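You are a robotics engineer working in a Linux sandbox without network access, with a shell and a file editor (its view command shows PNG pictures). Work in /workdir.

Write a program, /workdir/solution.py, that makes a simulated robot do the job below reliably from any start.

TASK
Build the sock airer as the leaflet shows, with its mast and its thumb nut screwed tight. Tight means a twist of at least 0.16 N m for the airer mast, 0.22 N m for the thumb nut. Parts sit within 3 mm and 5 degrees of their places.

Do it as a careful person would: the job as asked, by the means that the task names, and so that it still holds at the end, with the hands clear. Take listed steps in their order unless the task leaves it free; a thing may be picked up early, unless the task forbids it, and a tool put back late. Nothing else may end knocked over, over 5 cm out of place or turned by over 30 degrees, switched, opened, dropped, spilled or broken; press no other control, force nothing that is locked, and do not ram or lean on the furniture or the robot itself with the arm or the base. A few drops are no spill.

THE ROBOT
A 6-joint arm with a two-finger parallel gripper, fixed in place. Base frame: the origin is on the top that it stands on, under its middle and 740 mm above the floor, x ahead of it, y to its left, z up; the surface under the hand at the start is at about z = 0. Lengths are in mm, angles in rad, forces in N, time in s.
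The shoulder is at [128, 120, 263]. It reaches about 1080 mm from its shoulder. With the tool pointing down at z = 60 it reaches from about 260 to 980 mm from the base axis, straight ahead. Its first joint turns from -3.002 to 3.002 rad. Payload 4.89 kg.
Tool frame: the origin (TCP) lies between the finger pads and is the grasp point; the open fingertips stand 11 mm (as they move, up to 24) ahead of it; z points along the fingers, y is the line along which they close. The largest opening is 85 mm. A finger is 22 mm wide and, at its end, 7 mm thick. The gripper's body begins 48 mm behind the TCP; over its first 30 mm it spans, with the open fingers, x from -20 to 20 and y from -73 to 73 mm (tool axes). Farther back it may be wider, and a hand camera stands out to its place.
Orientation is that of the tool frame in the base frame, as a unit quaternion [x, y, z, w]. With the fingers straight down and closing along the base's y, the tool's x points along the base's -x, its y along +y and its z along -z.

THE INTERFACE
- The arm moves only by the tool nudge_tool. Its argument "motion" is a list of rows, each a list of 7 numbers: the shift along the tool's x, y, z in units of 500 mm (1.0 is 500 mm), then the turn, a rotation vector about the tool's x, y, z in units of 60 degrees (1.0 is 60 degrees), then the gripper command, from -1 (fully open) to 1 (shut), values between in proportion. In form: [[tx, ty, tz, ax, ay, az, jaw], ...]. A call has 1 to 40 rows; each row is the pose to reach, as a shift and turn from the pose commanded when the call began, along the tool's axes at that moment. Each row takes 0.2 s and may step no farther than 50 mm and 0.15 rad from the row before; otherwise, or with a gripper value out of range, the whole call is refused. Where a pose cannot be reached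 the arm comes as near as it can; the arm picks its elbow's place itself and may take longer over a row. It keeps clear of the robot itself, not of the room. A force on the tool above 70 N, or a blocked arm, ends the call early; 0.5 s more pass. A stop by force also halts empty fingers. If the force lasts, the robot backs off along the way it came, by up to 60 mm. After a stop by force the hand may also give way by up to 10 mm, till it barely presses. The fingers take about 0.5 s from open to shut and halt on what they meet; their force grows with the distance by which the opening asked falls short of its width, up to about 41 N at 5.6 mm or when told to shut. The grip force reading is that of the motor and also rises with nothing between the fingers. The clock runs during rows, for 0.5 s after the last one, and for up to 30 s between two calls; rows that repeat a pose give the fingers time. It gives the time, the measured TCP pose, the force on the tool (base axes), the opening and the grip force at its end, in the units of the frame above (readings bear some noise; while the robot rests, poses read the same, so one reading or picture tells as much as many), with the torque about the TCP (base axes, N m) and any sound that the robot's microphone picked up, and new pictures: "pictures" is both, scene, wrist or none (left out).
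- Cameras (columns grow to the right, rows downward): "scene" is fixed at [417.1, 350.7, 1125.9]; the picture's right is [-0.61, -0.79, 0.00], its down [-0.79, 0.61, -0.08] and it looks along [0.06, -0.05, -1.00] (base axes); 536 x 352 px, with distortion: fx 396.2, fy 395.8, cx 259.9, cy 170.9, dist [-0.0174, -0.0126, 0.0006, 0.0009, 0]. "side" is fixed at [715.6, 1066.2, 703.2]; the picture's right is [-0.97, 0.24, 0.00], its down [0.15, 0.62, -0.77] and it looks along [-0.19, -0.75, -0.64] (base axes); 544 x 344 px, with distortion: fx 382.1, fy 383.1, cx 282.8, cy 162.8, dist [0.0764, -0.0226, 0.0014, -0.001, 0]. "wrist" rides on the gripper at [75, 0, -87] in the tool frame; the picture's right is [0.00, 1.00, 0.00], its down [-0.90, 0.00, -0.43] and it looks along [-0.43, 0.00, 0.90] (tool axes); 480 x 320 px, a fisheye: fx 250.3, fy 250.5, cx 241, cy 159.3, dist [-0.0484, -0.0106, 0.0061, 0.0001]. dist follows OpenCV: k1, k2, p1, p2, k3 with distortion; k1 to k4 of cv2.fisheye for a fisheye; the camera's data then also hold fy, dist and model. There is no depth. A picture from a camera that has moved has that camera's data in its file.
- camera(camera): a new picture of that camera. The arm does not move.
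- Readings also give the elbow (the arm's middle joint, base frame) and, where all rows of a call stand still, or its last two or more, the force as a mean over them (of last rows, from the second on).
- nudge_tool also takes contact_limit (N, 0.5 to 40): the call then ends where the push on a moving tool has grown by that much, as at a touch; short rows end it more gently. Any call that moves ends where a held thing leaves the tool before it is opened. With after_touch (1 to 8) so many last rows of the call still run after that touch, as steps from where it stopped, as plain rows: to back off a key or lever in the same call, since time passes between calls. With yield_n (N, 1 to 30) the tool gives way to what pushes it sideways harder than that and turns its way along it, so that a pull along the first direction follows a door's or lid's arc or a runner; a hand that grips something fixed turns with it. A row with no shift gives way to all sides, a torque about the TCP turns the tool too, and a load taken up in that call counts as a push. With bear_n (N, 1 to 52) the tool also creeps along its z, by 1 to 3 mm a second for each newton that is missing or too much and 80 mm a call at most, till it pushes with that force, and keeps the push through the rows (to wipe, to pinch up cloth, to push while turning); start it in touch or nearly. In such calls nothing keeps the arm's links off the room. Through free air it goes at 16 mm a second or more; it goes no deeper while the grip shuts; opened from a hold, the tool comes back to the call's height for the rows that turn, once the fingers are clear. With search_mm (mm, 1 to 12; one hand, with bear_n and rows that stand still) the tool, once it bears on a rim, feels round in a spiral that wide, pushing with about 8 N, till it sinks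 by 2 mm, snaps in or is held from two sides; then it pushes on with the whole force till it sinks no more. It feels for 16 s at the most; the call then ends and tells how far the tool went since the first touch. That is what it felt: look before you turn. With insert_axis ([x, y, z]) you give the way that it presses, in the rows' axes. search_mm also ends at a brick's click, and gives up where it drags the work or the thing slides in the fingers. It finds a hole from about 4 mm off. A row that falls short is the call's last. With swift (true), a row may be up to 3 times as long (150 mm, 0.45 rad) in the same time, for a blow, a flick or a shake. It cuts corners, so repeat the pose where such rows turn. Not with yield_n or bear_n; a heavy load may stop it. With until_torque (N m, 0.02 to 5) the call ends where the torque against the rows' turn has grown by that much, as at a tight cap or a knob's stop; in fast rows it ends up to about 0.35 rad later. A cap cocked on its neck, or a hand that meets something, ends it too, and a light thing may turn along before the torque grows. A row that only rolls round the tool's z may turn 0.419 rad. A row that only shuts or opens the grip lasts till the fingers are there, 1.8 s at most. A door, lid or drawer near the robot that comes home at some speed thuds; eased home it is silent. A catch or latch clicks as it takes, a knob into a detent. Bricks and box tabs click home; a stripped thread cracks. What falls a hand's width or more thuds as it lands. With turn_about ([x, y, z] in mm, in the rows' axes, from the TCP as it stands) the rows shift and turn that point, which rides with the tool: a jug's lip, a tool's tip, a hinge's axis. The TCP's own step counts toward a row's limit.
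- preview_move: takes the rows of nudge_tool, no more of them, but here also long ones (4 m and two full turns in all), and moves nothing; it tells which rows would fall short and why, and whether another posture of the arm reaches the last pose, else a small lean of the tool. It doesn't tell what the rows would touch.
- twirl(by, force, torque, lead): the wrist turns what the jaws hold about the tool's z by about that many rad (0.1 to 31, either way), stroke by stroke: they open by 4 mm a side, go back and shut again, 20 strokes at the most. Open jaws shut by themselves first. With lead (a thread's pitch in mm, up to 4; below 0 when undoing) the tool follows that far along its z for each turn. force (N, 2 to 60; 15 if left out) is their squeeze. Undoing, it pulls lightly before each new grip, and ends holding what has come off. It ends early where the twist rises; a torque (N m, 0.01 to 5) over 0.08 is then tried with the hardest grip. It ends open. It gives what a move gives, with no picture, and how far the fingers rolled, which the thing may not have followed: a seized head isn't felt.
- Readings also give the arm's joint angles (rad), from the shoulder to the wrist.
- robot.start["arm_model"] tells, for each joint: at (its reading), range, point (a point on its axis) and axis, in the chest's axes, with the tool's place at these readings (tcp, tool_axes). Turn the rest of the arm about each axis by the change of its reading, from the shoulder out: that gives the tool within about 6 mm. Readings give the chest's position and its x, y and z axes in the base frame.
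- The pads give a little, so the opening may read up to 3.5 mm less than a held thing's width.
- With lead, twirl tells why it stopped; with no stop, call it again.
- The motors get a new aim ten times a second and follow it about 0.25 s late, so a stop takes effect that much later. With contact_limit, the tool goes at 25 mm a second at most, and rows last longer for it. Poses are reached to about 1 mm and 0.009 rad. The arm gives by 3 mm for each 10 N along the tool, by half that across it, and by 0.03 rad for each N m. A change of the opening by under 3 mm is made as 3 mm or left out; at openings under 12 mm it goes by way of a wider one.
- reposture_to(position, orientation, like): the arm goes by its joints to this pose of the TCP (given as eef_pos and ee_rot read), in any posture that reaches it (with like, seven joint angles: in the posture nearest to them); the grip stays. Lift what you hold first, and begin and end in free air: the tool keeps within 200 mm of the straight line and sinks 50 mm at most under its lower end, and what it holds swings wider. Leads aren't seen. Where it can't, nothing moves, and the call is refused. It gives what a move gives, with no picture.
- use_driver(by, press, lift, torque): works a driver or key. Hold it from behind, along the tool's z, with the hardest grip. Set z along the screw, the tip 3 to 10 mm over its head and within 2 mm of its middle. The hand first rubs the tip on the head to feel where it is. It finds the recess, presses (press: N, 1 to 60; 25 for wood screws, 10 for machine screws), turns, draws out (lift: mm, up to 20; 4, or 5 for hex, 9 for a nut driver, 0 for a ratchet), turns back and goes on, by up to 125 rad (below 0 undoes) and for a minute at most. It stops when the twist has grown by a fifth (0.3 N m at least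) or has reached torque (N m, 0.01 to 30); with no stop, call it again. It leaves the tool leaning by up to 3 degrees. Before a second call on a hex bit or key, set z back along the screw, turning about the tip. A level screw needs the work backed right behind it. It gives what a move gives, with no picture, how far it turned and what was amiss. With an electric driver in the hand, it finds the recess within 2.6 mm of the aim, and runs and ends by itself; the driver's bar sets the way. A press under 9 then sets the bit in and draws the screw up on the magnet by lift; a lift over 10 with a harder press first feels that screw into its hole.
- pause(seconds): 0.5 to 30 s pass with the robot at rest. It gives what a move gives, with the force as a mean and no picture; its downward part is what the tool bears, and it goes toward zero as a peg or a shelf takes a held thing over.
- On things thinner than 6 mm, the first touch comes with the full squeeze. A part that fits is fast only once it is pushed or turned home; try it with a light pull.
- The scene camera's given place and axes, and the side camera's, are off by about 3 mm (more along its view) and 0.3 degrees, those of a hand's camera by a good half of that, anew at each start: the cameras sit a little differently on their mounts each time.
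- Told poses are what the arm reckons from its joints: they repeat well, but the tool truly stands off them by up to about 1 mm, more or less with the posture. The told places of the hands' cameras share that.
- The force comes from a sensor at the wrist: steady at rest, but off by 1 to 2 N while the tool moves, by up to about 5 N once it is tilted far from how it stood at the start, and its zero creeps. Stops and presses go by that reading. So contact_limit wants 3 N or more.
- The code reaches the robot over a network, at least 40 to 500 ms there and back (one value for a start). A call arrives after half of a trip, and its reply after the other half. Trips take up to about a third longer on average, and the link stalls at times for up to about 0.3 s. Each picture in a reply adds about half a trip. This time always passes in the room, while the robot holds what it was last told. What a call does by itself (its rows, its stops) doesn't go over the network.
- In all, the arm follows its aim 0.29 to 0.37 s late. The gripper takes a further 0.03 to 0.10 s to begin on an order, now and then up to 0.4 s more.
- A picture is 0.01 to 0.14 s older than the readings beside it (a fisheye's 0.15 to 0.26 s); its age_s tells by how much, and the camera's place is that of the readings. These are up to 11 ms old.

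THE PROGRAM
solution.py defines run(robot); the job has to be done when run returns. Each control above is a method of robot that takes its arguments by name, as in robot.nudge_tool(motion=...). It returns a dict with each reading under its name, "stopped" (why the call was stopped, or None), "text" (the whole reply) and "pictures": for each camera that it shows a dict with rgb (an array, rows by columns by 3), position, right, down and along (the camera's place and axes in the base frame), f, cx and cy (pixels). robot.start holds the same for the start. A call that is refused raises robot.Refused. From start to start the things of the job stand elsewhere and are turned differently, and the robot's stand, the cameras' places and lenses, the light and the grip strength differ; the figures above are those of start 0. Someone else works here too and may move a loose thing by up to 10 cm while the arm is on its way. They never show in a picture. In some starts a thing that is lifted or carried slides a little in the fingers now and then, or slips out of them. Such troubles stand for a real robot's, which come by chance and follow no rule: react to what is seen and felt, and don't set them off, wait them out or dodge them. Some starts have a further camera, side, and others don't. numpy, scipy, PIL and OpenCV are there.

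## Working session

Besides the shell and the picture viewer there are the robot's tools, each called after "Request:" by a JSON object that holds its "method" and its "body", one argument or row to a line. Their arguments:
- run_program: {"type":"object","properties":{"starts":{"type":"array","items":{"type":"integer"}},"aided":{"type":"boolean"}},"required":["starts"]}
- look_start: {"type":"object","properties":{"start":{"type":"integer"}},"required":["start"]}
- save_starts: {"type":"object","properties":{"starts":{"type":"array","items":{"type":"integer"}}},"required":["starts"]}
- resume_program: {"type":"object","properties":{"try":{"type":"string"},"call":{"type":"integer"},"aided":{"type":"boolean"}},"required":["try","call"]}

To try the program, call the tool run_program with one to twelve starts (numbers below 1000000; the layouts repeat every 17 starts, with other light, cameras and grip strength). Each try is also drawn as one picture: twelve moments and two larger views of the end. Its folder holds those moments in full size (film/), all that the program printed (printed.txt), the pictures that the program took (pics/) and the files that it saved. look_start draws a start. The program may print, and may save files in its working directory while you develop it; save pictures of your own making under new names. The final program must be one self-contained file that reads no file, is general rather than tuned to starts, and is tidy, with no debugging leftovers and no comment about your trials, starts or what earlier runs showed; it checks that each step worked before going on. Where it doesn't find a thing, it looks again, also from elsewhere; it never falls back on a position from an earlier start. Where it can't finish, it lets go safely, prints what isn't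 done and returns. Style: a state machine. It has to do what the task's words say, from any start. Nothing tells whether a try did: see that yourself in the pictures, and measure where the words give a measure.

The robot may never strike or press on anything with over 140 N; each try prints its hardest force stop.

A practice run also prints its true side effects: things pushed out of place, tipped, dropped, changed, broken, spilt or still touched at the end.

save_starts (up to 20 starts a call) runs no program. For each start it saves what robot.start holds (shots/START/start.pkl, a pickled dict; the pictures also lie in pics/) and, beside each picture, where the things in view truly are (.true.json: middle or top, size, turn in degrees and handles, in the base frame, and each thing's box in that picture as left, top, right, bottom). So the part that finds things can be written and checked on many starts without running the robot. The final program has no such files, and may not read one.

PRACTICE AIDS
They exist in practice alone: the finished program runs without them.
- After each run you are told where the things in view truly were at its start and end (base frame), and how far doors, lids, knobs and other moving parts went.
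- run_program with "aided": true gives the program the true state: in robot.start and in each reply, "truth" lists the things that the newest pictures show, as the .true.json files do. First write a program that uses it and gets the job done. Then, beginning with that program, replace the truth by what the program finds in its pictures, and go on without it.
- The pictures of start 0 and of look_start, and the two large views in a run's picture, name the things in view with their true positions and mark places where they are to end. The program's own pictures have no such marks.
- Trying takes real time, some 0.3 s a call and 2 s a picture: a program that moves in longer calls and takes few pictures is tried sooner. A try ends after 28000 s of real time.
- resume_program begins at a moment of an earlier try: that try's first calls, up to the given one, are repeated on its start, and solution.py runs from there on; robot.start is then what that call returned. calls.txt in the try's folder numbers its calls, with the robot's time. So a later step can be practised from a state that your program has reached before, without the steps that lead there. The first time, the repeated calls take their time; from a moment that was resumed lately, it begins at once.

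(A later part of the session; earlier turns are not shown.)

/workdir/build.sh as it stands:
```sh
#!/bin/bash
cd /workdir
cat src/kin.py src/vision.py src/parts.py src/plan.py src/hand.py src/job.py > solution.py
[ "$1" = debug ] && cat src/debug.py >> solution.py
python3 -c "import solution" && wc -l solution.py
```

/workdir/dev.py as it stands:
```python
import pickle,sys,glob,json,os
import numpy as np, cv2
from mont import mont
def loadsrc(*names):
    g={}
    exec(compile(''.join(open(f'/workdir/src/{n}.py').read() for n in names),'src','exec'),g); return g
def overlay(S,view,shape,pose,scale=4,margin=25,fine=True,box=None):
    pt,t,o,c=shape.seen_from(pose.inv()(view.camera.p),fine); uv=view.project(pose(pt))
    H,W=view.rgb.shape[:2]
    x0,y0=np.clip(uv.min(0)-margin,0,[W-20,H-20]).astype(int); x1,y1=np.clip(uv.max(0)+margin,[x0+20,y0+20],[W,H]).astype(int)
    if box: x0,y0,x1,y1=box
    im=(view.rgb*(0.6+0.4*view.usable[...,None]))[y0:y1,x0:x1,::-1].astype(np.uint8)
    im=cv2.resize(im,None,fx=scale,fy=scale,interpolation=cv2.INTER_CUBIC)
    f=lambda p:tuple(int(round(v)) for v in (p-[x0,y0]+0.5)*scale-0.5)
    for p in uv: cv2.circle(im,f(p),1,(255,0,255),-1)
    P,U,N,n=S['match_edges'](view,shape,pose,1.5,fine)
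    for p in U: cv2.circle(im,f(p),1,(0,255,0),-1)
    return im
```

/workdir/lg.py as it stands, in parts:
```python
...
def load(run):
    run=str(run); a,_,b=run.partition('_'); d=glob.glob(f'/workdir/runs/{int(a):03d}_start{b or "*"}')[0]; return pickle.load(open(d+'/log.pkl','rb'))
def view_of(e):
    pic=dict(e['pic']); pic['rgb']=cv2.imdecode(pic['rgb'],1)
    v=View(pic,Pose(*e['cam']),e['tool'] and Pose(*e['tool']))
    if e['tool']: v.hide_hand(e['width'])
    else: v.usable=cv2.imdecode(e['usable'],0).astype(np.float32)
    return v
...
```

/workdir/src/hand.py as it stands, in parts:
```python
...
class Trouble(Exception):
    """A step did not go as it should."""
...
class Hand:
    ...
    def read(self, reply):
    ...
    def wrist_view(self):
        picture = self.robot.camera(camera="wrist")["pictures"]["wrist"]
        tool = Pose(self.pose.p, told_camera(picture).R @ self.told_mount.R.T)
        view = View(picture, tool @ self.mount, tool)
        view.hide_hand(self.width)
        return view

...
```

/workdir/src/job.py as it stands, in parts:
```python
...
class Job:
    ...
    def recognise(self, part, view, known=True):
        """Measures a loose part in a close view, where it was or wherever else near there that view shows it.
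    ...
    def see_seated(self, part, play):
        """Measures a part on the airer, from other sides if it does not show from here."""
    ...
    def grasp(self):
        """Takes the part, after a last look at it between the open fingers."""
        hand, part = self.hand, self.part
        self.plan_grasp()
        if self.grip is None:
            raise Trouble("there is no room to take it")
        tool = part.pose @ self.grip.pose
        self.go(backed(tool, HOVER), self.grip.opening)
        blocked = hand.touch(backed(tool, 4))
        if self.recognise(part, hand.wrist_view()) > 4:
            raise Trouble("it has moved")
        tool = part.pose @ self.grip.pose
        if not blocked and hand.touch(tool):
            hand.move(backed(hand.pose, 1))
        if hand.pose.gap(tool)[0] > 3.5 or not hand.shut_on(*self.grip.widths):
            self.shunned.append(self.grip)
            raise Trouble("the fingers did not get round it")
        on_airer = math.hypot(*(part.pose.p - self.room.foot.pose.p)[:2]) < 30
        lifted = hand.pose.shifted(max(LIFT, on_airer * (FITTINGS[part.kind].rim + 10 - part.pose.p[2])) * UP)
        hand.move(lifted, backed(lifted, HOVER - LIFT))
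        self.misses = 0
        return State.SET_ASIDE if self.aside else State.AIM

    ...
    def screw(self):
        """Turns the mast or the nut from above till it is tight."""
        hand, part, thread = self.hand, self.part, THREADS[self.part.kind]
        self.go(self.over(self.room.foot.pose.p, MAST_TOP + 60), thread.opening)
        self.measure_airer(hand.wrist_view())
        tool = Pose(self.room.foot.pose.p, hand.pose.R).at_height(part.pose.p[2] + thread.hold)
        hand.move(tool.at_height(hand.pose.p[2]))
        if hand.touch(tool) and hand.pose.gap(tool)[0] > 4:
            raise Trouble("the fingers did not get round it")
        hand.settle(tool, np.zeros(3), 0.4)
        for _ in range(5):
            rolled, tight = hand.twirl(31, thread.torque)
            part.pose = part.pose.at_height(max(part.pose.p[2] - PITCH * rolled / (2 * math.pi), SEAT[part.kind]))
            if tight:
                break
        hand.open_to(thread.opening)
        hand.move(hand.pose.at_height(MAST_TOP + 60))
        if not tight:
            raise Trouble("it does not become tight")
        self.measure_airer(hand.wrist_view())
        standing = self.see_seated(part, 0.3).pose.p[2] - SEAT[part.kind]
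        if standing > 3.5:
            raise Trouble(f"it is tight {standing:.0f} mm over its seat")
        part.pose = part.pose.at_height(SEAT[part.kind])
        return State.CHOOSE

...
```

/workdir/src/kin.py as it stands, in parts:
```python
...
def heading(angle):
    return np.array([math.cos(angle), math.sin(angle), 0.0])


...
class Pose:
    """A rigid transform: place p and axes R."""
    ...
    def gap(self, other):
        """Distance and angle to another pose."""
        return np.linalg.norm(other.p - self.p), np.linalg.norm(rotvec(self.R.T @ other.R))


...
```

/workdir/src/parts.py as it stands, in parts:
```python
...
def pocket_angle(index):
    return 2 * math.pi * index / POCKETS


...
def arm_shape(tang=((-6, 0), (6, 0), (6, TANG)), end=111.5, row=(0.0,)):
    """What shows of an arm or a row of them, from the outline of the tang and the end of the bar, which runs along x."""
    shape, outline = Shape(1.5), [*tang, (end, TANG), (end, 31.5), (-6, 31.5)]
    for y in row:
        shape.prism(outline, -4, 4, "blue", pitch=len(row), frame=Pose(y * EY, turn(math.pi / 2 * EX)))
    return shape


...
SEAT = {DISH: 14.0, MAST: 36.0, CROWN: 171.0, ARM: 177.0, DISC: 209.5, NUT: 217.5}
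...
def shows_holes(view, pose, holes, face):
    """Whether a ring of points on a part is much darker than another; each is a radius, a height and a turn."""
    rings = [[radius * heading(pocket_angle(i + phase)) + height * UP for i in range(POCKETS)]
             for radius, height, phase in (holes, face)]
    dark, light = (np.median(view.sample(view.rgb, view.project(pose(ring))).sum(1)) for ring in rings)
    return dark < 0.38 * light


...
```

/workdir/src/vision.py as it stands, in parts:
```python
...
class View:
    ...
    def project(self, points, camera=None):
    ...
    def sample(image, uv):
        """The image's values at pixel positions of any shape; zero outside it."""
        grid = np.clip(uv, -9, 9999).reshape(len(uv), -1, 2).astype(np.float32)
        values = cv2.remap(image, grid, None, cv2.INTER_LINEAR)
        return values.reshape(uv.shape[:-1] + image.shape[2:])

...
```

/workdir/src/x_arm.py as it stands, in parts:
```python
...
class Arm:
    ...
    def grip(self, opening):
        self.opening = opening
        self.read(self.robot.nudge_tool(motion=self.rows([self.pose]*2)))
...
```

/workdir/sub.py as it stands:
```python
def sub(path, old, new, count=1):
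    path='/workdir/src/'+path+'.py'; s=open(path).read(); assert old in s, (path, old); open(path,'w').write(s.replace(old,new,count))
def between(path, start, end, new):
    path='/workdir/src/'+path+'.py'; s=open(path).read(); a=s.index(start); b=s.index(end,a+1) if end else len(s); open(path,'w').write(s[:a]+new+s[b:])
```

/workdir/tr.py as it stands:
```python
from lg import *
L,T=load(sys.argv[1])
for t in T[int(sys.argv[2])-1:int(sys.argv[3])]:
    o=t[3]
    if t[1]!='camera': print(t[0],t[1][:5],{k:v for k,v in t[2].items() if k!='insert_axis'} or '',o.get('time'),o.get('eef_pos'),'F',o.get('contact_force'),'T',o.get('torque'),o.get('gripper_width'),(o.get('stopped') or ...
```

```bash
cd /workdir; python3 tr.py 46_88 259 268; sed -n 322,345p runs/046_start88/log.txt | cut -c1-170; python3 lg.py 46_88 59 61
```

```text
260 nudge  577.8 [226.7, 239.8, 98.4] F [-0.8, 1.4, 0.4] T [-0.12, -0.09, 0.04] 54.5  mean force: [-0.64, 1.51, 0.56]
261 nudge {'contact_limit': 5.0} 581.8 [226.6, 200.6, 33.5] F [0.1, 2.4, 0.7] T [-0.21, 0.02, -0.02] 54.5  
263 nudge {'contact_limit': 5.0} 583.6 [225.9, 198.2, 28.4] F [-0.8, 0.2, 1.0] T [0.02, -0.11, 0.0] 54.5  out of reach, approached as far as the arm can: row 4 (row 4: the arm would meet the robot
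264 nudge  584.8 [225.8, 198.1, 28.3] F [-0.4, 0.0, 0.6] T [0.02, -0.05, -0.02] 54.5  mean force: [-0.74, 0.15, 0.77]
265 nudge  586.3 [226.0, 302.1, 108.8] F [-0.9, 0.0, 0.2] T [0.02, -0.11, -0.03] 54.5  
266 nudge  589.2 [226.8, 261.2, 85.4] F [-0.9, 2.4, 0.0] T [-0.21, -0.09, 0.1] 50.4  mean force: [-0.77, 2.4, 0.25]
268 nudge  591.5 [226.2, 239.1, 98.3] F [-0.8, 2.0, 0.3] T [-0.19, -0.09, 0.03] 54.5  mean force: [-0.38, 1.72, 0.39]
    grip [ 0.    8.3  29.42] [-0.   -0.5  -0.87] open 54 cost 2.0 w 54.5 aside False rough False
RECOVER nut call 263 t 608
LOOK nut call 265 t 609
    view 60 wrist_view call 267 tcp [226.8 261.2  85.4]
      fit nut 1.00 71 moved [ 0.21 -0.12  2.32] [-3.4 -0.3  0. ] at [226.6 190.6   2.3]
      fit nut 1.00 71 moved [-0.1  -0.46  0.02] [0. 0. 0.] at [226.5 190.1   0. ]
      fit nut 1.00 71 moved [ 0.01  1.86 -0.02] [0. 0. 0.] at [226.5 192.   25. ]
GRASP nut call 267 t 612
    view 61 wrist_view call 270 tcp [226.7 199.6  32.8]
      fit nut 0.92 47 moved [-0.07  0.86  2.15] [ 0.8 -0.5  0. ] at [226.5 191.    2.2]
      fit nut 0.90 46 moved [-0.16 -0.03  0.11] [0. 0. 0.] at [226.3 190.9   0.1]
      fit nut 0.94 48 moved [-0.   -0.47 -0.05] [0. 0. 0.] at [226.3 190.5  25. ]
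    grip [ 0.    8.3  29.42] [-0.   -0.5  -0.87] open 54 cost 2.0 w 33.6 aside True rough False
SET_ASIDE nut call 273 t 620
    #275 nudge_tool [502.8, 546.6, 30.4] F [-0.7, 1.6, 0.7] w 33.6 | stopped in row 15: the force on the tool changed by as much as was asked; t 
CHOOSE nut call 277 t 631
LOOK nut call 277 t 631
    view 62 wrist_view call 279 tcp [502.9 537.5 107.3]
      fit nut 1.00 71 moved [-0.26 -0.97  2.03] [ 3.2 -0.6  0. ] at [502.4 537.    2. ]
      fit nut 1.00 71 moved [-0.11  0.31  0.01] [0. 0. 0.] at [502.3 537.3   0. ]
      fit nut 1.00 71 moved [-0.01 -1.78 -0.02] [0. 0. 0.] at [502.3 535.6  25. ]
GRASP nut call 279 t 633
    view 63 wrist_view call 282 tcp [501.8 537.6  30.1]
      fit nut 0.99 70 moved [-0.35 -0.23  1.68] [ 1.2  0.  -0. ] at [501.9 537.1   1.7]
```

View /workdir/v/a.png

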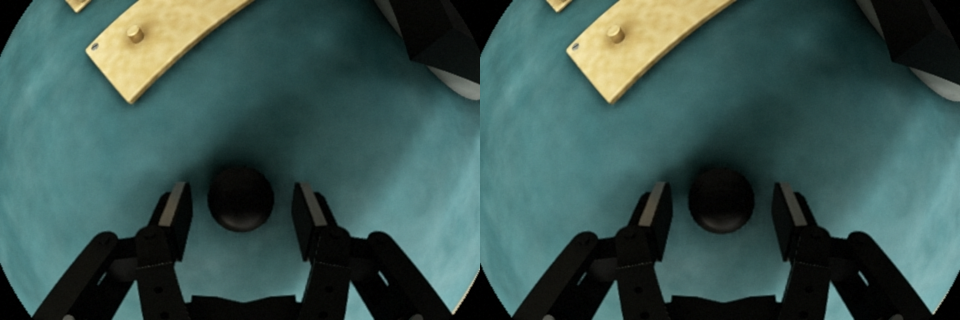

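```bash
cd /workdir; cat > t71.py <<'E'
from lg import *
rows=[]
for d in sorted(glob.glob('runs/033*')+glob.glob('runs/039*')+glob.glob('runs/04[0156]*')):
    n=int(d.split('start')[1]); run=d[5:8]+'_%d'%n; L,_=load(run)
    for i,e in enumerate(L):
        if e['part']!='nut' or e['state'] not in ('LOOK','GRASP','SEEK'): continue
        fs=[f for f in e['fits'] if f[0]=='nut' and f[4][2,2]<-0.9 and f[5]>0.7]
        if not fs: continue
        f=max(fs,key=lambda f:f[5]); v=view_of(e); pose=Pose(f[3],f[4])
        t=[x['tilt'] for x in e['truth'] or [] if x['name'].endswith('nut')]
        val=[np.median(v.sample(v.rgb,v.project(pose([r*heading(pocket_angle(k)) for k in range(6)]))).sum(1)) for r in (2,10)]
        rows.append((val[0]/max(val[1],1),run,i,e['state'],val,t))
rows.sort(key=lambda r:r[0]); print(len(rows))
for r in rows:
    if r[0]<0.62 or r[5]==[180]: print('%.2f'%r[0],*r[1:4],np.round(r[4]),r[5])
E
python3 t71.py
```

```text
127
0.00 041_5 206 GRASP [  1. 284.] [180]
0.01 041_5 204 SEEK [  2. 293.] [180]
0.01 041_0 181 SEEK [  1. 148.] [180]
0.01 041_0 183 GRASP [  1. 147.] [180]
0.01 045_0 11 SEEK [  1. 137.] [180]
0.01 041_0 182 LOOK [  2. 187.] [180]
0.01 041_5 205 LOOK [  3. 311.] [180]
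0.02 045_0 13 GRASP [  2. 132.] [180]
0.02 045_0 12 LOOK [  4. 196.] [180]
0.03 041_1 156 SEEK [ 1. 38.] [180]
0.03 041_1 158 GRASP [ 2. 64.] [180]
0.03 041_4 176 SEEK [ 3. 83.] [180]
0.07 041_1 157 LOOK [ 3. 39.] [180]
0.23 045_0 0 LOOK [12. 52.] [180]
0.28 041_4 178 GRASP [112. 396.] [180]
0.33 046_88 59 GRASP [ 8. 23.] []
0.43 046_88 61 GRASP [ 9. 20.] []
0.52 041_7 70 GRASP [21. 41.] [0]
0.54 039_54 61 GRASP [18. 33.] []
0.56 039_52 59 GRASP [34. 61.] []
0.56 033_18 55 GRASP [39. 69.] [0]
0.59 039_55 66 LOOK [37. 63.] []
0.60 046_86 57 GRASP [43. 71.] []
0.61 040_65 55 GRASP [24. 40.] []
```

```bash
cd /workdir; cat > p24.py <<'E'
from sub import *
sub('parts','return dark < 0.38 * light','return dark + 6 < 0.38 * light')
sub('job','''        if self.recognise(part, hand.wrist_view()) > 4:
            raise Trouble("it has moved")
        tool = part.pose @ self.grip.pose
''','''        moved = self.recognise(part, hand.wrist_view())
        tool = part.pose @ self.grip.pose
        if moved > 4 or hand.pose.gap(tool)[1] > 0.2:
            raise Trouble("it has moved")
''')
sub('parts','"""What shows of an arm or a row of them, from the outline of the tang and the end of the bar, which runs along x."""','"""What shows of an arm or a row of them, from the tang\'s outline and the end of the bar, which runs along x."""')
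E
python3 p24.py; python3 - <<'E'
import glob,re,numpy as np
for kind,seat in (('mast',36),('nut',217.5)):
    out=[]
    for f in sorted(glob.glob('/workdir/runs/039*/log.txt')+glob.glob('/workdir/runs/04*/log.txt')):
        s=open(f).read()
        for b in re.findall(r'^SCREW %s.*?(?=^[A-Z])'%kind,s+'\nX',re.S|re.M):
            z=re.findall(r'fit %s ([\d.]+) .* at \[.* ([\d.]+) *\]'%kind,b); r=sum(map(float,re.findall(r'rolled: ([\d.]+)',b)))
            if z: out.append((round(float(z[-1][1])-seat,1),round(r)))
    print(kind,sorted(out))
E
```

```text
mast [(-3.7, 26), (-2.0, 27), (-1.7, 27), (-1.6, 27), (-1.4, 26), (-1.3, 26), (-1.3, 27), (-1.2, 27), (-1.0, 27), (-0.9, 27), (-0.9, 27), (-0.8, 26), (-0.7, 26), (-0.7, 27), (-0.6, 27), (-0.5, 27), (-0.5, 27), (-0.5, 27), (-0.3, 26), (-0.3, 27), (-0.3, 27), (-0.1, 26), (-0.1, 27), (-0.1, 27), (0.1, 26), (0.2, 27), (0.3, 28), (0.4, 27), (0.5, 28), (0.7, 25), (0.9, 27), (1.1, 27), (1.1, 28), (1.2, 28), (1.4, 27), (1.5, 25), (1.8, 27), (1.9, 25), (2.0, 27), (2.2, 27), (2.3, 26), (2.4, 26), (2.4, 26), (2.7, 27)]
nut [(-3.4, 37), (-2.2, 39), (-1.6, 39), (-1.5, 38), (-1.5, 39), (-1.3, 38), (-1.2, 37), (-1.1, 37), (-1.0, 37), (-0.9, 38), (-0.7, 38), (-0.6, 38), (-0.5, 38), (-0.4, 38), (-0.3, 38), (-0.2, 38), (-0.2, 38), (-0.2, 38), (-0.2, 39), (-0.1, 38), (0.0, 38), (0.0, 39), (0.2, 37), (0.3, 38), (0.3, 38), (0.3, 38), (0.4, 38), (0.5, 38), (0.5, 38), (0.6, 38), (0.6, 38), (0.9, 40), (1.0, 38), (1.1, 39), (1.2, 38), (1.2, 39), (1.5, 39), (2.3, 38), (2.5, 39), (2.6, 38), (3.3, 38), (3.4, 0), (3.8, 38)]
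```

```bash
cd /workdir; cat > p25.py <<'E'
from sub import *
sub('job','''        standing = self.see_seated(part, 0.3).pose.p[2] - SEAT[part.kind]
        if standing > 3.5:
''','''        counted, seen = part.pose.p[2], self.see_seated(part, 0.3).pose.p[2]
        standing = (counted + seen) / 2 - SEAT[part.kind]
        if standing > 2.5:
''')
E
python3 p25.py; cat drop.txt; echo -n "e5.py" > inject.txt; ./build.sh debug; cp -r src src_bak_046; for s in 78 80; do grep -E "TROUBLE|fallen|rough True|^SET_ASIDE|^SEEK" runs/046_start$s/log.txt | cut -c1-150; done; grep -h -c "^SURVEY" runs/046*/log.txt | tr '\n' ' '; grep -h "fixtures" runs/046*/log.txt | cut -c1-100; grep -l leant runs/046*/log.txt
```

```text
dict(dish=0.5,mast=0.5,crown=0.6,arm=0.4,disc=1,nut=1,R=(30,200))
2028 solution.py
  TROUBLE Slipped('it slipped out of the fingers')
      fallen 0.92 1090 mid [ 314. -399.   69.] x [-0.02 -1.    0.1 ] z [-0.   0.1  1. ] tilt 6 truth None 2 s
SET_ASIDE mast call 54 t 138
  TROUBLE Slipped('it slipped out of the fingers')
      fallen 0.70 881 mid [448.  -0.  46.] x [ 0.71 -0.71 -0.  ] z [-0.02 -0.02  1.  ] tilt 2 truth None 2 s
1 1 1 1 1 1 1 1 1 1 1 1     fixtures 9 [array([ 276., -165.,    0.]), array([ 27., 107.,   0.])]
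    fixtures 9 [array([ 277., -165.,    0.]), array([ 0., 80.,  0.])]
    fixtures 9 [array([ 277., -164.,    0.]), array([-26.,  93.,   0.])]
    fixtures 9 [array([ 278., -165.,    0.]), array([ 41., 102.,   0.])]
    fixtures 9 [array([ 278., -166.,    0.]), array([ 9., 77.,  0.])]
    fixtures 9 [array([ 277., -165.,    0.]), array([ 29., 113.,   0.])]
    fixtures 9 [array([ 277., -166.,    0.]), array([-2., 93.,  0.])]
    fixtures 9 [array([ 276., -163.,    0.]), array([-10., 120.,   0.])]
    fixtures 9 [array([ 276., -163.,    0.]), array([-60., 122.,   0.])]
    fixtures 9 [array([ 276., -164.,    0.]), array([-0., 80.,  0.])]
    fixtures 9 [array([ 277., -163.,    0.]), array([-47.,  97.,   0.])]
    fixtures 9 [array([ 275., -163.,    0.]), array([ -5., 101.,   0.])]
```

Request:
{"method": "run_program", "body": {
  "starts": [8,9,10,11,12,13,14,15,16],
  "aided": true
}}

```text
start 8: the program ran to its end; ended at 2462 s after 1002 calls; force stops 0; side effects: none; picture: runs/047_start8/film.png
truly, at the start (base frame, mm): airer foot middle [497.0, 90.0, 25.0], turned -44.0 degrees; drip dish middle [462.0, 559.0, 11.0], turned 64.0 degrees; slotted crown middle [657.0, 166.0, 12.0], turned -116.0 degrees; airer arm middle [773.0, 326.0, 34.0], turned -45.0 degrees; airer arm middle [743.0, 296.0, 34.0], turned -45.0 degrees; airer arm middle [713.0, 267.0, 34.0], turned -45.0 degrees; airer arm middle [405.0, -42.0, 34.0], turned -45.0 degrees; airer arm middle [375.0, -71.0, 34.0], turned -45.0 degrees; airer arm middle [346.0, -101.0, 34.0], turned -45.0 degrees; locking disc middle [580.0, 300.0, 4.0], turned 84.0 degrees; airer mast middle [377.0, 107.0, 15.0], turned -115.0 degrees; thumb nut middle [294.0, 184.0, 13.0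], turned 98.0 degrees; sock airer leaflet middle [669.0, -64.0, 133.0], turned -135.0 degrees
truly, at the end (base frame, mm): airer foot middle [491.0, 95.0, 25.0], turned -39.0 degrees; drip dish middle [492.0, 94.0, 25.0], turned 68.0 degrees; slotted crown middle [491.0, 95.0, 183.0], turned 56.0 degrees; airer arm middle [521.0, 29.0, 189.0], turned -65.0 degrees; airer arm middle [419.0, 101.0, 189.0], turned 175.0 degrees; airer arm middle [563.0, 88.0, 189.0], turned -5.0 degrees; airer arm middle [532.0, 154.0, 189.0], turned 55.0 degrees; airer arm middle [461.0, 160.0, 189.0], turned 114.0 degrees; airer arm middle [335.0, 540.0, 21.0], turned 15.0 degrees; locking disc middle [491.0, 94.0, 213.0], turned 10.0 degrees; airer mast middle [491.0, 95.0, 133.0], turned 109.0 degrees; thumb nut middle [491.0, 95.0, 230.0], turned -17.0 degrees; sock airer leaflet middle [671.0, -65.0, 133.0], turned -135.0 degrees
calls 1002 views 309 real 2262 s

start 9: the program ran to its end; ended at 1500 s after 701 calls; force stops 0; side effects: none; picture: runs/047_start9/film.png
truly, at the start (base frame, mm): airer foot middle [485.0, -277.0, 25.0], turned -137.0 degrees; drip dish middle [718.0, -127.0, 11.0], turned -38.0 degrees; slotted crown middle [909.0, -249.0, 12.0], turned 109.0 degrees; airer arm middle [827.0, -366.0, 34.0], turned -90.0 degrees; airer arm middle [785.0, -366.0, 34.0], turned -90.0 degrees; airer arm middle [743.0, -366.0, 34.0], turned -90.0 degrees; airer arm middle [307.0, -366.0, 34.0], turned -90.0 degrees; airer arm middle [265.0, -366.0, 34.0], turned -90.0 degrees; airer arm middle [223.0, -366.0, 34.0], turned -90.0 degrees; locking disc middle [515.0, -97.0, 4.0], turned 12.0 degrees; airer mast middle [102.0,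 -254.0, 16.0], turned 16.0 degrees; thumb nut middle [177.0, -361.0, 15.0], turned -1.0 degrees; sock airer leaflet middle [515.0, -544.0, 133.0], turned -178.0 degrees
truly, at the end (base frame, mm): airer foot middle [485.0, -277.0, 25.0], turned -138.0 degrees; drip dish middle [484.0, -278.0, 25.0], turned -36.0 degrees; slotted crown middle [485.0, -277.0, 184.0], turned 102.0 degrees; airer arm middle [553.0, -299.0, 187.0], turned -18.0 degrees; airer arm middle [431.0, -325.0, 187.0], turned -138.0 degrees; airer arm middle [416.0, -255.0, 187.0], turned 162.0 degrees; airer arm middle [470.0, -207.0, 187.0], turned 102.0 degrees; airer arm middle [499.0, -348.0, 187.0], turned -78.0 degrees; airer arm middle [538.0, -229.0, 187.0], turned 42.0 degrees; locking disc middle [485.0, -278.0, 214.0], turned 153.0 degrees; airer mast middle [485.0, -277.0, 134.0], turned -172.0 degrees; thumb nut middle [481.0, -387.0, 17.0], turned -123.0 degrees; sock airer leaflet middle [515.0, -544.0, 133.0], turned -178.0 degrees
calls 701 views 212 real 1455 s

start 10: the program ran to its end; ended at 1875 s after 799 calls; force stops 0; side effects: none; picture: runs/047_start10/film.png
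truly, at the start (base frame, mm): airer foot middle [584.0, -316.0, 25.0], turned 95.0 degrees; drip dish middle [954.0, -131.0, 11.0], turned 136.0 degrees; slotted crown middle [972.0, -409.0, 12.0], turned -122.0 degrees; airer arm middle [877.0, -416.0, 34.0], turned -90.0 degrees; airer arm middle [835.0, -416.0, 34.0], turned -90.0 degrees; airer arm middle [793.0, -416.0, 34.0], turned -90.0 degrees; airer arm middle [357.0, -416.0, 34.0], turned -90.0 degrees; airer arm middle [315.0, -416.0, 34.0], turned -90.0 degrees; airer arm middle [273.0, -416.0, 34.0], turned -90.0 degrees; locking disc middle [314.0, -131.0, 4.0], turned 125.0 degrees; airer mast middle [454.0, -122.0, 15.0], turned -54.0 degrees; thumb nut middle [556.0, -471.0, 13.0], turned -89.0 degrees
truly, at the end (base frame, mm): airer foot middle [581.0, -315.0, 25.0], turned 94.0 degrees; drip dish middle [582.0, -315.0, 25.0], turned 132.0 degrees; slotted crown middle [581.0, -316.0, 183.0], turned -32.0 degrees; airer arm middle [645.0, -283.0, 189.0], turned 28.0 degrees; airer arm middle [520.0, -277.0, 189.0], turned 148.0 degrees; airer arm middle [585.0, -244.0, 189.0], turned 87.0 degrees; airer arm middle [578.0, -388.0, 189.0], turned -92.0 degrees; airer arm middle [642.0, -355.0, 189.0], turned -32.0 degrees; airer arm middle [742.0, -76.0, 4.0], turned 90.0 degrees; locking disc middle [581.0, -316.0, 213.0], turned -35.0 degrees; airer mast middle [581.0, -315.0, 133.0], turned 2.0 degrees; thumb nut middle [581.0, -315.0, 230.0], turned -153.0 degrees; sock airer leaflet middle [544.0, -619.0, 133.0], turned -177.0 degrees
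calls 799 views 220 real 1882 s

start 11: the program ran to its end; ended at 2233 s after 821 calls; force stops 0; side effects: none; picture: runs/047_start11/film.png
truly, at the start (base frame, mm): airer foot middle [476.0, 289.0, 25.0], turned 43.0 degrees; drip dish middle [668.0, 190.0, 11.0], turned -12.0 degrees; slotted crown middle [767.0, 500.0, 12.0], turned 88.0 degrees; airer arm middle [844.0, 326.0, 34.0], turned -45.0 degrees; airer arm middle [814.0, 296.0, 34.0], turned -45.0 degrees; airer arm middle [784.0, 267.0, 34.0], turned -45.0 degrees; airer arm middle [476.0, -42.0, 34.0], turned -45.0 degrees; airer arm middle [446.0, -71.0, 34.0], turned -45.0 degrees; airer arm middle [416.0, -101.0, 34.0], turned -45.0 degrees; locking disc middle [523.0, 131.0, 4.0], turned 13.0 degrees; airer mast middle [523.0, -17.0, 18.0], turned -164.0 degrees; thumb nut middle [294.0, -4.0, 21.0], turned -179.0 degrees
truly, at the end (base frame, mm): airer foot middle [476.0, 289.0, 25.0], turned 43.0 degrees; drip dish middle [476.0, 288.0, 25.0], turned -14.0 degrees; slotted crown middle [476.0, 290.0, 183.0], turned -136.0 degrees; airer arm middle [407.0, 310.0, 189.0], turned 164.0 degrees; airer arm middle [528.0, 340.0, 189.0], turned 44.0 degrees; airer arm middle [424.0, 239.0, 189.0], turned -136.0 degrees; airer arm middle [494.0, 219.0, 189.0], turned -76.0 degrees; airer arm middle [546.0, 269.0, 189.0], turned -16.0 degrees; airer arm middle [247.0, 212.0, 21.0], turned 16.0 degrees; locking disc middle [476.0, 290.0, 213.0], turned 53.0 degrees; airer mast middle [476.0, 289.0, 133.0], turned 45.0 degrees; thumb nut middle [476.0, 289.0, 230.0], turned -89.0 degrees
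calls 821 views 228 real 2010 s

start 12: the program ran to its end; ended at 3345 s after 1232 calls; force stops 0; side effects: none; picture: runs/047_start12/film.png
truly, at the start (base frame, mm): airer foot middle [428.0, 318.0, 25.0], turned -98.0 degrees; drip dish middle [591.0, 573.0, 11.0], turned 119.0 degrees; slotted crown middle [603.0, 161.0, 12.0], turned 85.0 degrees; airer arm middle [844.0, 397.0, 34.0], turned -45.0 degrees; airer arm middle [814.0, 367.0, 34.0], turned -45.0 degrees; airer arm middle [784.0, 337.0, 34.0], turned -45.0 degrees; airer arm middle [476.0, 29.0, 34.0], turned -45.0 degrees; airer arm middle [446.0, -1.0, 34.0], turned -45.0 degrees; airer arm middle [416.0, -30.0, 34.0], turned -45.0 degrees; locking disc middle [543.0, 62.0, 4.0], turned 16.0 degrees; airer mast middle [359.0, -68.0, 15.0], turned 162.0 degrees; thumb nut middle [536.0, -123.0, 13.0], turned 172.0 degrees; wool rinse flask cap middle [476.0, -295.0, 177.0], turned -133.0 degrees; wool rinse flask middle [476.0, -295.0, 93.0], turned -133.0 degrees; washing line carton middle [384.0, -389.0, 40.0], turned -133.0 degrees; sock airer leaflet middle [790.0, 39.0, 133.0], turned -136.0 degrees
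truly, at the end (base frame, mm): airer foot middle [422.0, 316.0, 25.0], turned -92.0 degrees; drip dish middle [421.0, 316.0, 25.0], turned 125.0 degrees; slotted crown middle [421.0, 315.0, 183.0], turned -180.0 degrees; airer arm middle [385.0, 253.0, 189.0], turned -120.0 degrees; airer arm middle [659.0, 299.0, 21.0], turned 0.0 degrees; airer arm middle [749.0, 290.0, 4.0], turned -56.0 degrees; airer arm middle [349.0, 315.0, 189.0], turned -180.0 degrees; airer arm middle [457.0, 378.0, 189.0], turned 60.0 degrees; airer arm middle [494.0, 316.0, 189.0], turned 0.0 degrees; locking disc middle [421.0, 315.0, 213.0], turned -11.0 degrees; airer mast middle [422.0, 316.0, 133.0], turned 33.0 degrees; thumb nut middle [421.0, 316.0, 230.0], turned -112.0 degrees
calls 1232 views 475 real 2766 s

start 13: the program ran to its end; ended at 2405 s after 854 calls; force stops 0; side effects: none; picture: runs/047_start13/film.png
truly, at the start (base frame, mm): airer foot middle [398.0, -488.0, 25.0], turned 161.0 degrees; drip dish middle [104.0, -513.0, 11.0], turned -135.0 degrees; slotted crown middle [186.0, -349.0, 12.0], turned 3.0 degrees; airer arm middle [416.0, -223.0, 34.0], turned 0.0 degrees; airer arm middle [416.0, -265.0, 34.0], turned 0.0 degrees; airer arm middle [416.0, -307.0, 34.0], turned 0.0 degrees; airer arm middle [416.0, -743.0, 34.0], turned 0.0 degrees; airer arm middle [416.0, -785.0, 34.0], turned 0.0 degrees; airer arm middle [416.0, -827.0, 34.0], turned 0.0 degrees; locking disc middle [302.0, -738.0, 9.0], turned 135.0 degrees; airer mast middle [350.0, -887.0, 17.0], turned -45.0 degrees; thumb nut middle [126.0, -796.0, 13.0], turned 42.0 degrees; sock airer leaflet middle [633.0, -463.0, 133.0], turned -89.0 degrees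; sock clip pot cap middle [637.0, -58.0, 52.0], turned -92.0 degrees; sock clip pot middle [637.0, -58.0, 28.0], turned -92.0 degrees
truly, at the end (base frame, mm): airer foot middle [398.0, -488.0, 25.0], turned 161.0 degrees; drip dish middle [398.0, -488.0, 25.0], turned -134.0 degrees; slotted crown middle [398.0, -489.0, 184.0], turned 26.0 degrees; airer arm middle [551.0, -441.0, 17.0], turned 94.0 degrees; airer arm middle [463.0, -458.0, 189.0], turned 25.0 degrees; airer arm middle [405.0, -417.0, 189.0], turned 85.0 degrees; airer arm middle [339.0, -448.0, 189.0], turned 145.0 degrees; airer arm middle [392.0, -560.0, 189.0], turned -95.0 degrees; airer arm middle [458.0, -529.0, 189.0], turned -34.0 degrees; locking disc middle [397.0, -488.0, 213.0], turned 98.0 degrees; airer mast middle [398.0, -488.0, 134.0], turned 118.0 degrees; thumb nut middle [398.0, -488.0, 230.0], turned 131.0 degrees; sock airer leaflet middle [652.0, -462.0, 133.0], turned -88.0 degrees
calls 854 views 241 real 2184 s

start 14: the program ran to its end; ended at 623 s after 265 calls; force stops 0; side effects: none; picture: runs/047_start14/film.png
truly, at the start (base frame, mm): airer foot middle [634.0, 98.0, 25.0], turned 45.0 degrees; drip dish middle [624.0, 458.0, 11.0], turned 76.0 degrees; slotted crown middle [816.0, 598.0, 12.0], turned 167.0 degrees; airer arm middle [914.0, 326.0, 34.0], turned -45.0 degrees; airer arm middle [885.0, 296.0, 34.0], turned -45.0 degrees; airer arm middle [855.0, 267.0, 34.0], turned -45.0 degrees; airer arm middle [547.0, -42.0, 34.0], turned -45.0 degrees; airer arm middle [517.0, -71.0, 34.0], turned -45.0 degrees; airer arm middle [487.0, -101.0, 34.0], turned -45.0 degrees; locking disc middle [606.0, 277.0, 4.0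], turned -43.0 degrees; airer mast middle [499.0, 38.0, 23.0], turned 0.0 degrees; thumb nut middle [407.0, -157.0, 13.0], turned 113.0 degrees; wool rinse flask cap middle [547.0, -366.0, 177.0], turned -133.0 degrees; wool rinse flask middle [547.0, -366.0, 93.0], turned -133.0 degrees; washing line carton middle [454.0, -459.0, 40.0], turned -133.0 degrees
truly, at the end (base frame, mm): airer foot middle [633.0, 98.0, 25.0], turned 45.0 degrees; drip dish middle [634.0, 98.0, 25.0], turned 74.0 degrees; slotted crown middle [858.0, 186.0, 29.0], turned 59.0 degrees; airer arm middle [914.0, 326.0, 34.0], turned -45.0 degrees; airer arm middle [885.0, 296.0, 34.0], turned -45.0 degrees; airer arm middle [855.0, 267.0, 34.0], turned -45.0 degrees; airer arm middle [547.0, -42.0, 34.0], turned -45.0 degrees; airer arm middle [517.0, -71.0, 34.0], turned -45.0 degrees; airer arm middle [487.0, -101.0, 34.0], turned -45.0 degrees; locking disc middle [607.0, 278.0, 4.0], turned -42.0 degrees; airer mast middle [633.0, 98.0, 134.0], turned 88.0 degrees; thumb nut middle [407.0, -157.0, 13.0], turned 113.0 degrees; sock airer leaflet middle [857.0, -6.0, 133.0], turned -140.0 degrees; sock clip pot cap middle [1187.0, 287.0, 52.0], turned -137.0 degrees; sock clip pot middle [1187.0, 287.0, 28.0], turned -137.0 degrees
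calls 265 views 91 real 559 s

start 15: the program ran to its end; ended at 2129 s after 831 calls; force stops 0; side effects: none; picture: runs/047_start15/film.png
truly, at the start (base frame, mm): airer foot middle [539.0, 210.0, 25.0], turned 164.0 degrees; drip dish middle [615.0, 526.0, 11.0], turned 127.0 degrees; slotted crown middle [854.0, 385.0, 12.0], turned 148.0 degrees; airer arm middle [773.0, 326.0, 34.0], turned -45.0 degrees; airer arm middle [743.0, 296.0, 34.0], turned -45.0 degrees; airer arm middle [713.0, 267.0, 34.0], turned -45.0 degrees; airer arm middle [405.0, -42.0, 34.0], turned -45.0 degrees; airer arm middle [375.0, -71.0, 34.0], turned -45.0 degrees; airer arm middle [346.0, -101.0, 34.0], turned -45.0 degrees; locking disc middle [342.0, 230.0, 4.0], turned 112.0 degrees; airer mast middle [466.0, -7.0, 15.0], turned -92.0 degrees; thumb nut middle [214.0, -124.0, 13.0], turned -25.0 degrees; wool rinse flask cap middle [405.0, -366.0, 177.0], turned -133.0 degrees; wool rinse flask middle [405.0, -366.0, 93.0], turned -133.0 degrees; sock airer leaflet middle [746.0, 12.0, 133.0], turned -135.0 degrees
truly, at the end (base frame, mm): airer foot middle [539.0, 210.0, 25.0], turned 164.0 degrees; drip dish middle [539.0, 209.0, 25.0], turned 126.0 degrees; slotted crown middle [538.0, 210.0, 183.0], turned -161.0 degrees; airer arm middle [484.0, 257.0, 189.0], turned 139.0 degrees; airer arm middle [607.0, 233.0, 189.0], turned 19.0 degrees; airer arm middle [470.0, 187.0, 189.0], turned -161.0 degrees; airer arm middle [552.0, 281.0, 189.0], turned 79.0 degrees; airer arm middle [593.0, 162.0, 189.0], turned -41.0 degrees; airer arm middle [524.0, 139.0, 189.0], turned -101.0 degrees; locking disc middle [538.0, 210.0, 213.0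], turned 73.0 degrees; airer mast middle [539.0, 210.0, 133.0], turned 3.0 degrees; thumb nut middle [539.0, 210.0, 230.0], turned -84.0 degrees; sock airer leaflet middle [746.0, 12.0, 133.0], turned -135.0 degrees
calls 831 views 263 real 2111 s

start 16: the program ran to its end; ended at 1429 s after 593 calls; force stops 0; side effects: none; picture: runs/047_start16/film.png
truly, at the start (base frame, mm): airer foot middle [506.0, 284.0, 25.0], turned 140.0 degrees; drip dish middle [554.0, 492.0, 11.0], turned 31.0 degrees; slotted crown middle [634.0, 379.0, 12.0], turned 53.0 degrees; airer arm middle [808.0, 361.0, 34.0], turned -45.0 degrees; airer arm middle [779.0, 332.0, 34.0], turned -45.0 degrees; airer arm middle [749.0, 302.0, 34.0], turned -45.0 degrees; airer arm middle [441.0, -6.0, 34.0], turned -45.0 degrees; airer arm middle [411.0, -36.0, 34.0], turned -45.0 degrees; airer arm middle [381.0, -66.0, 34.0], turned -45.0 degrees; locking disc middle [602.0, 132.0, 4.0], turned 28.0 degrees; airer mast middle [283.0, 65.0, 21.0], turned -114.0 degrees; thumb nut middle [350.0, 308.0, 13.0], turned 18.0 degrees; wool rinse flask cap middle [441.0, -330.0, 177.0], turned -133.0 degrees; sock airer leaflet middle [716.0, -19.0, 133.0], turned -132.0 degrees; wool rinse flask middle [441.0, -330.0, 93.0], turned -133.0 degrees; washing line carton middle [348.0, -424.0, 40.0], turned -133.0 degrees
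truly, at the end (base frame, mm): airer foot middle [506.0, 283.0, 25.0], turned 139.0 degrees; drip dish middle [506.0, 284.0, 25.0], turned 30.0 degrees; slotted crown middle [505.0, 283.0, 183.0], turned 91.0 degrees; airer arm middle [568.0, 320.0, 189.0], turned 31.0 degrees; airer arm middle [444.0, 246.0, 189.0], turned -149.0 degrees; airer arm middle [507.0, 211.0, 189.0], turned -89.0 degrees; airer arm middle [504.0, 355.0, 189.0], turned 91.0 degrees; airer arm middle [442.0, 318.0, 189.0], turned 151.0 degrees; airer arm middle [569.0, 248.0, 189.0], turned -29.0 degrees; locking disc middle [505.0, 284.0, 213.0], turned -1.0 degrees; airer mast middle [506.0, 283.0, 133.0], turned -40.0 degrees; thumb nut middle [505.0, 283.0, 230.0], turned 138.0 degrees; sock airer leaflet middle [716.0, -19.0, 133.0], turned -132.0 degrees
calls 593 views 180 real 1478 s
```

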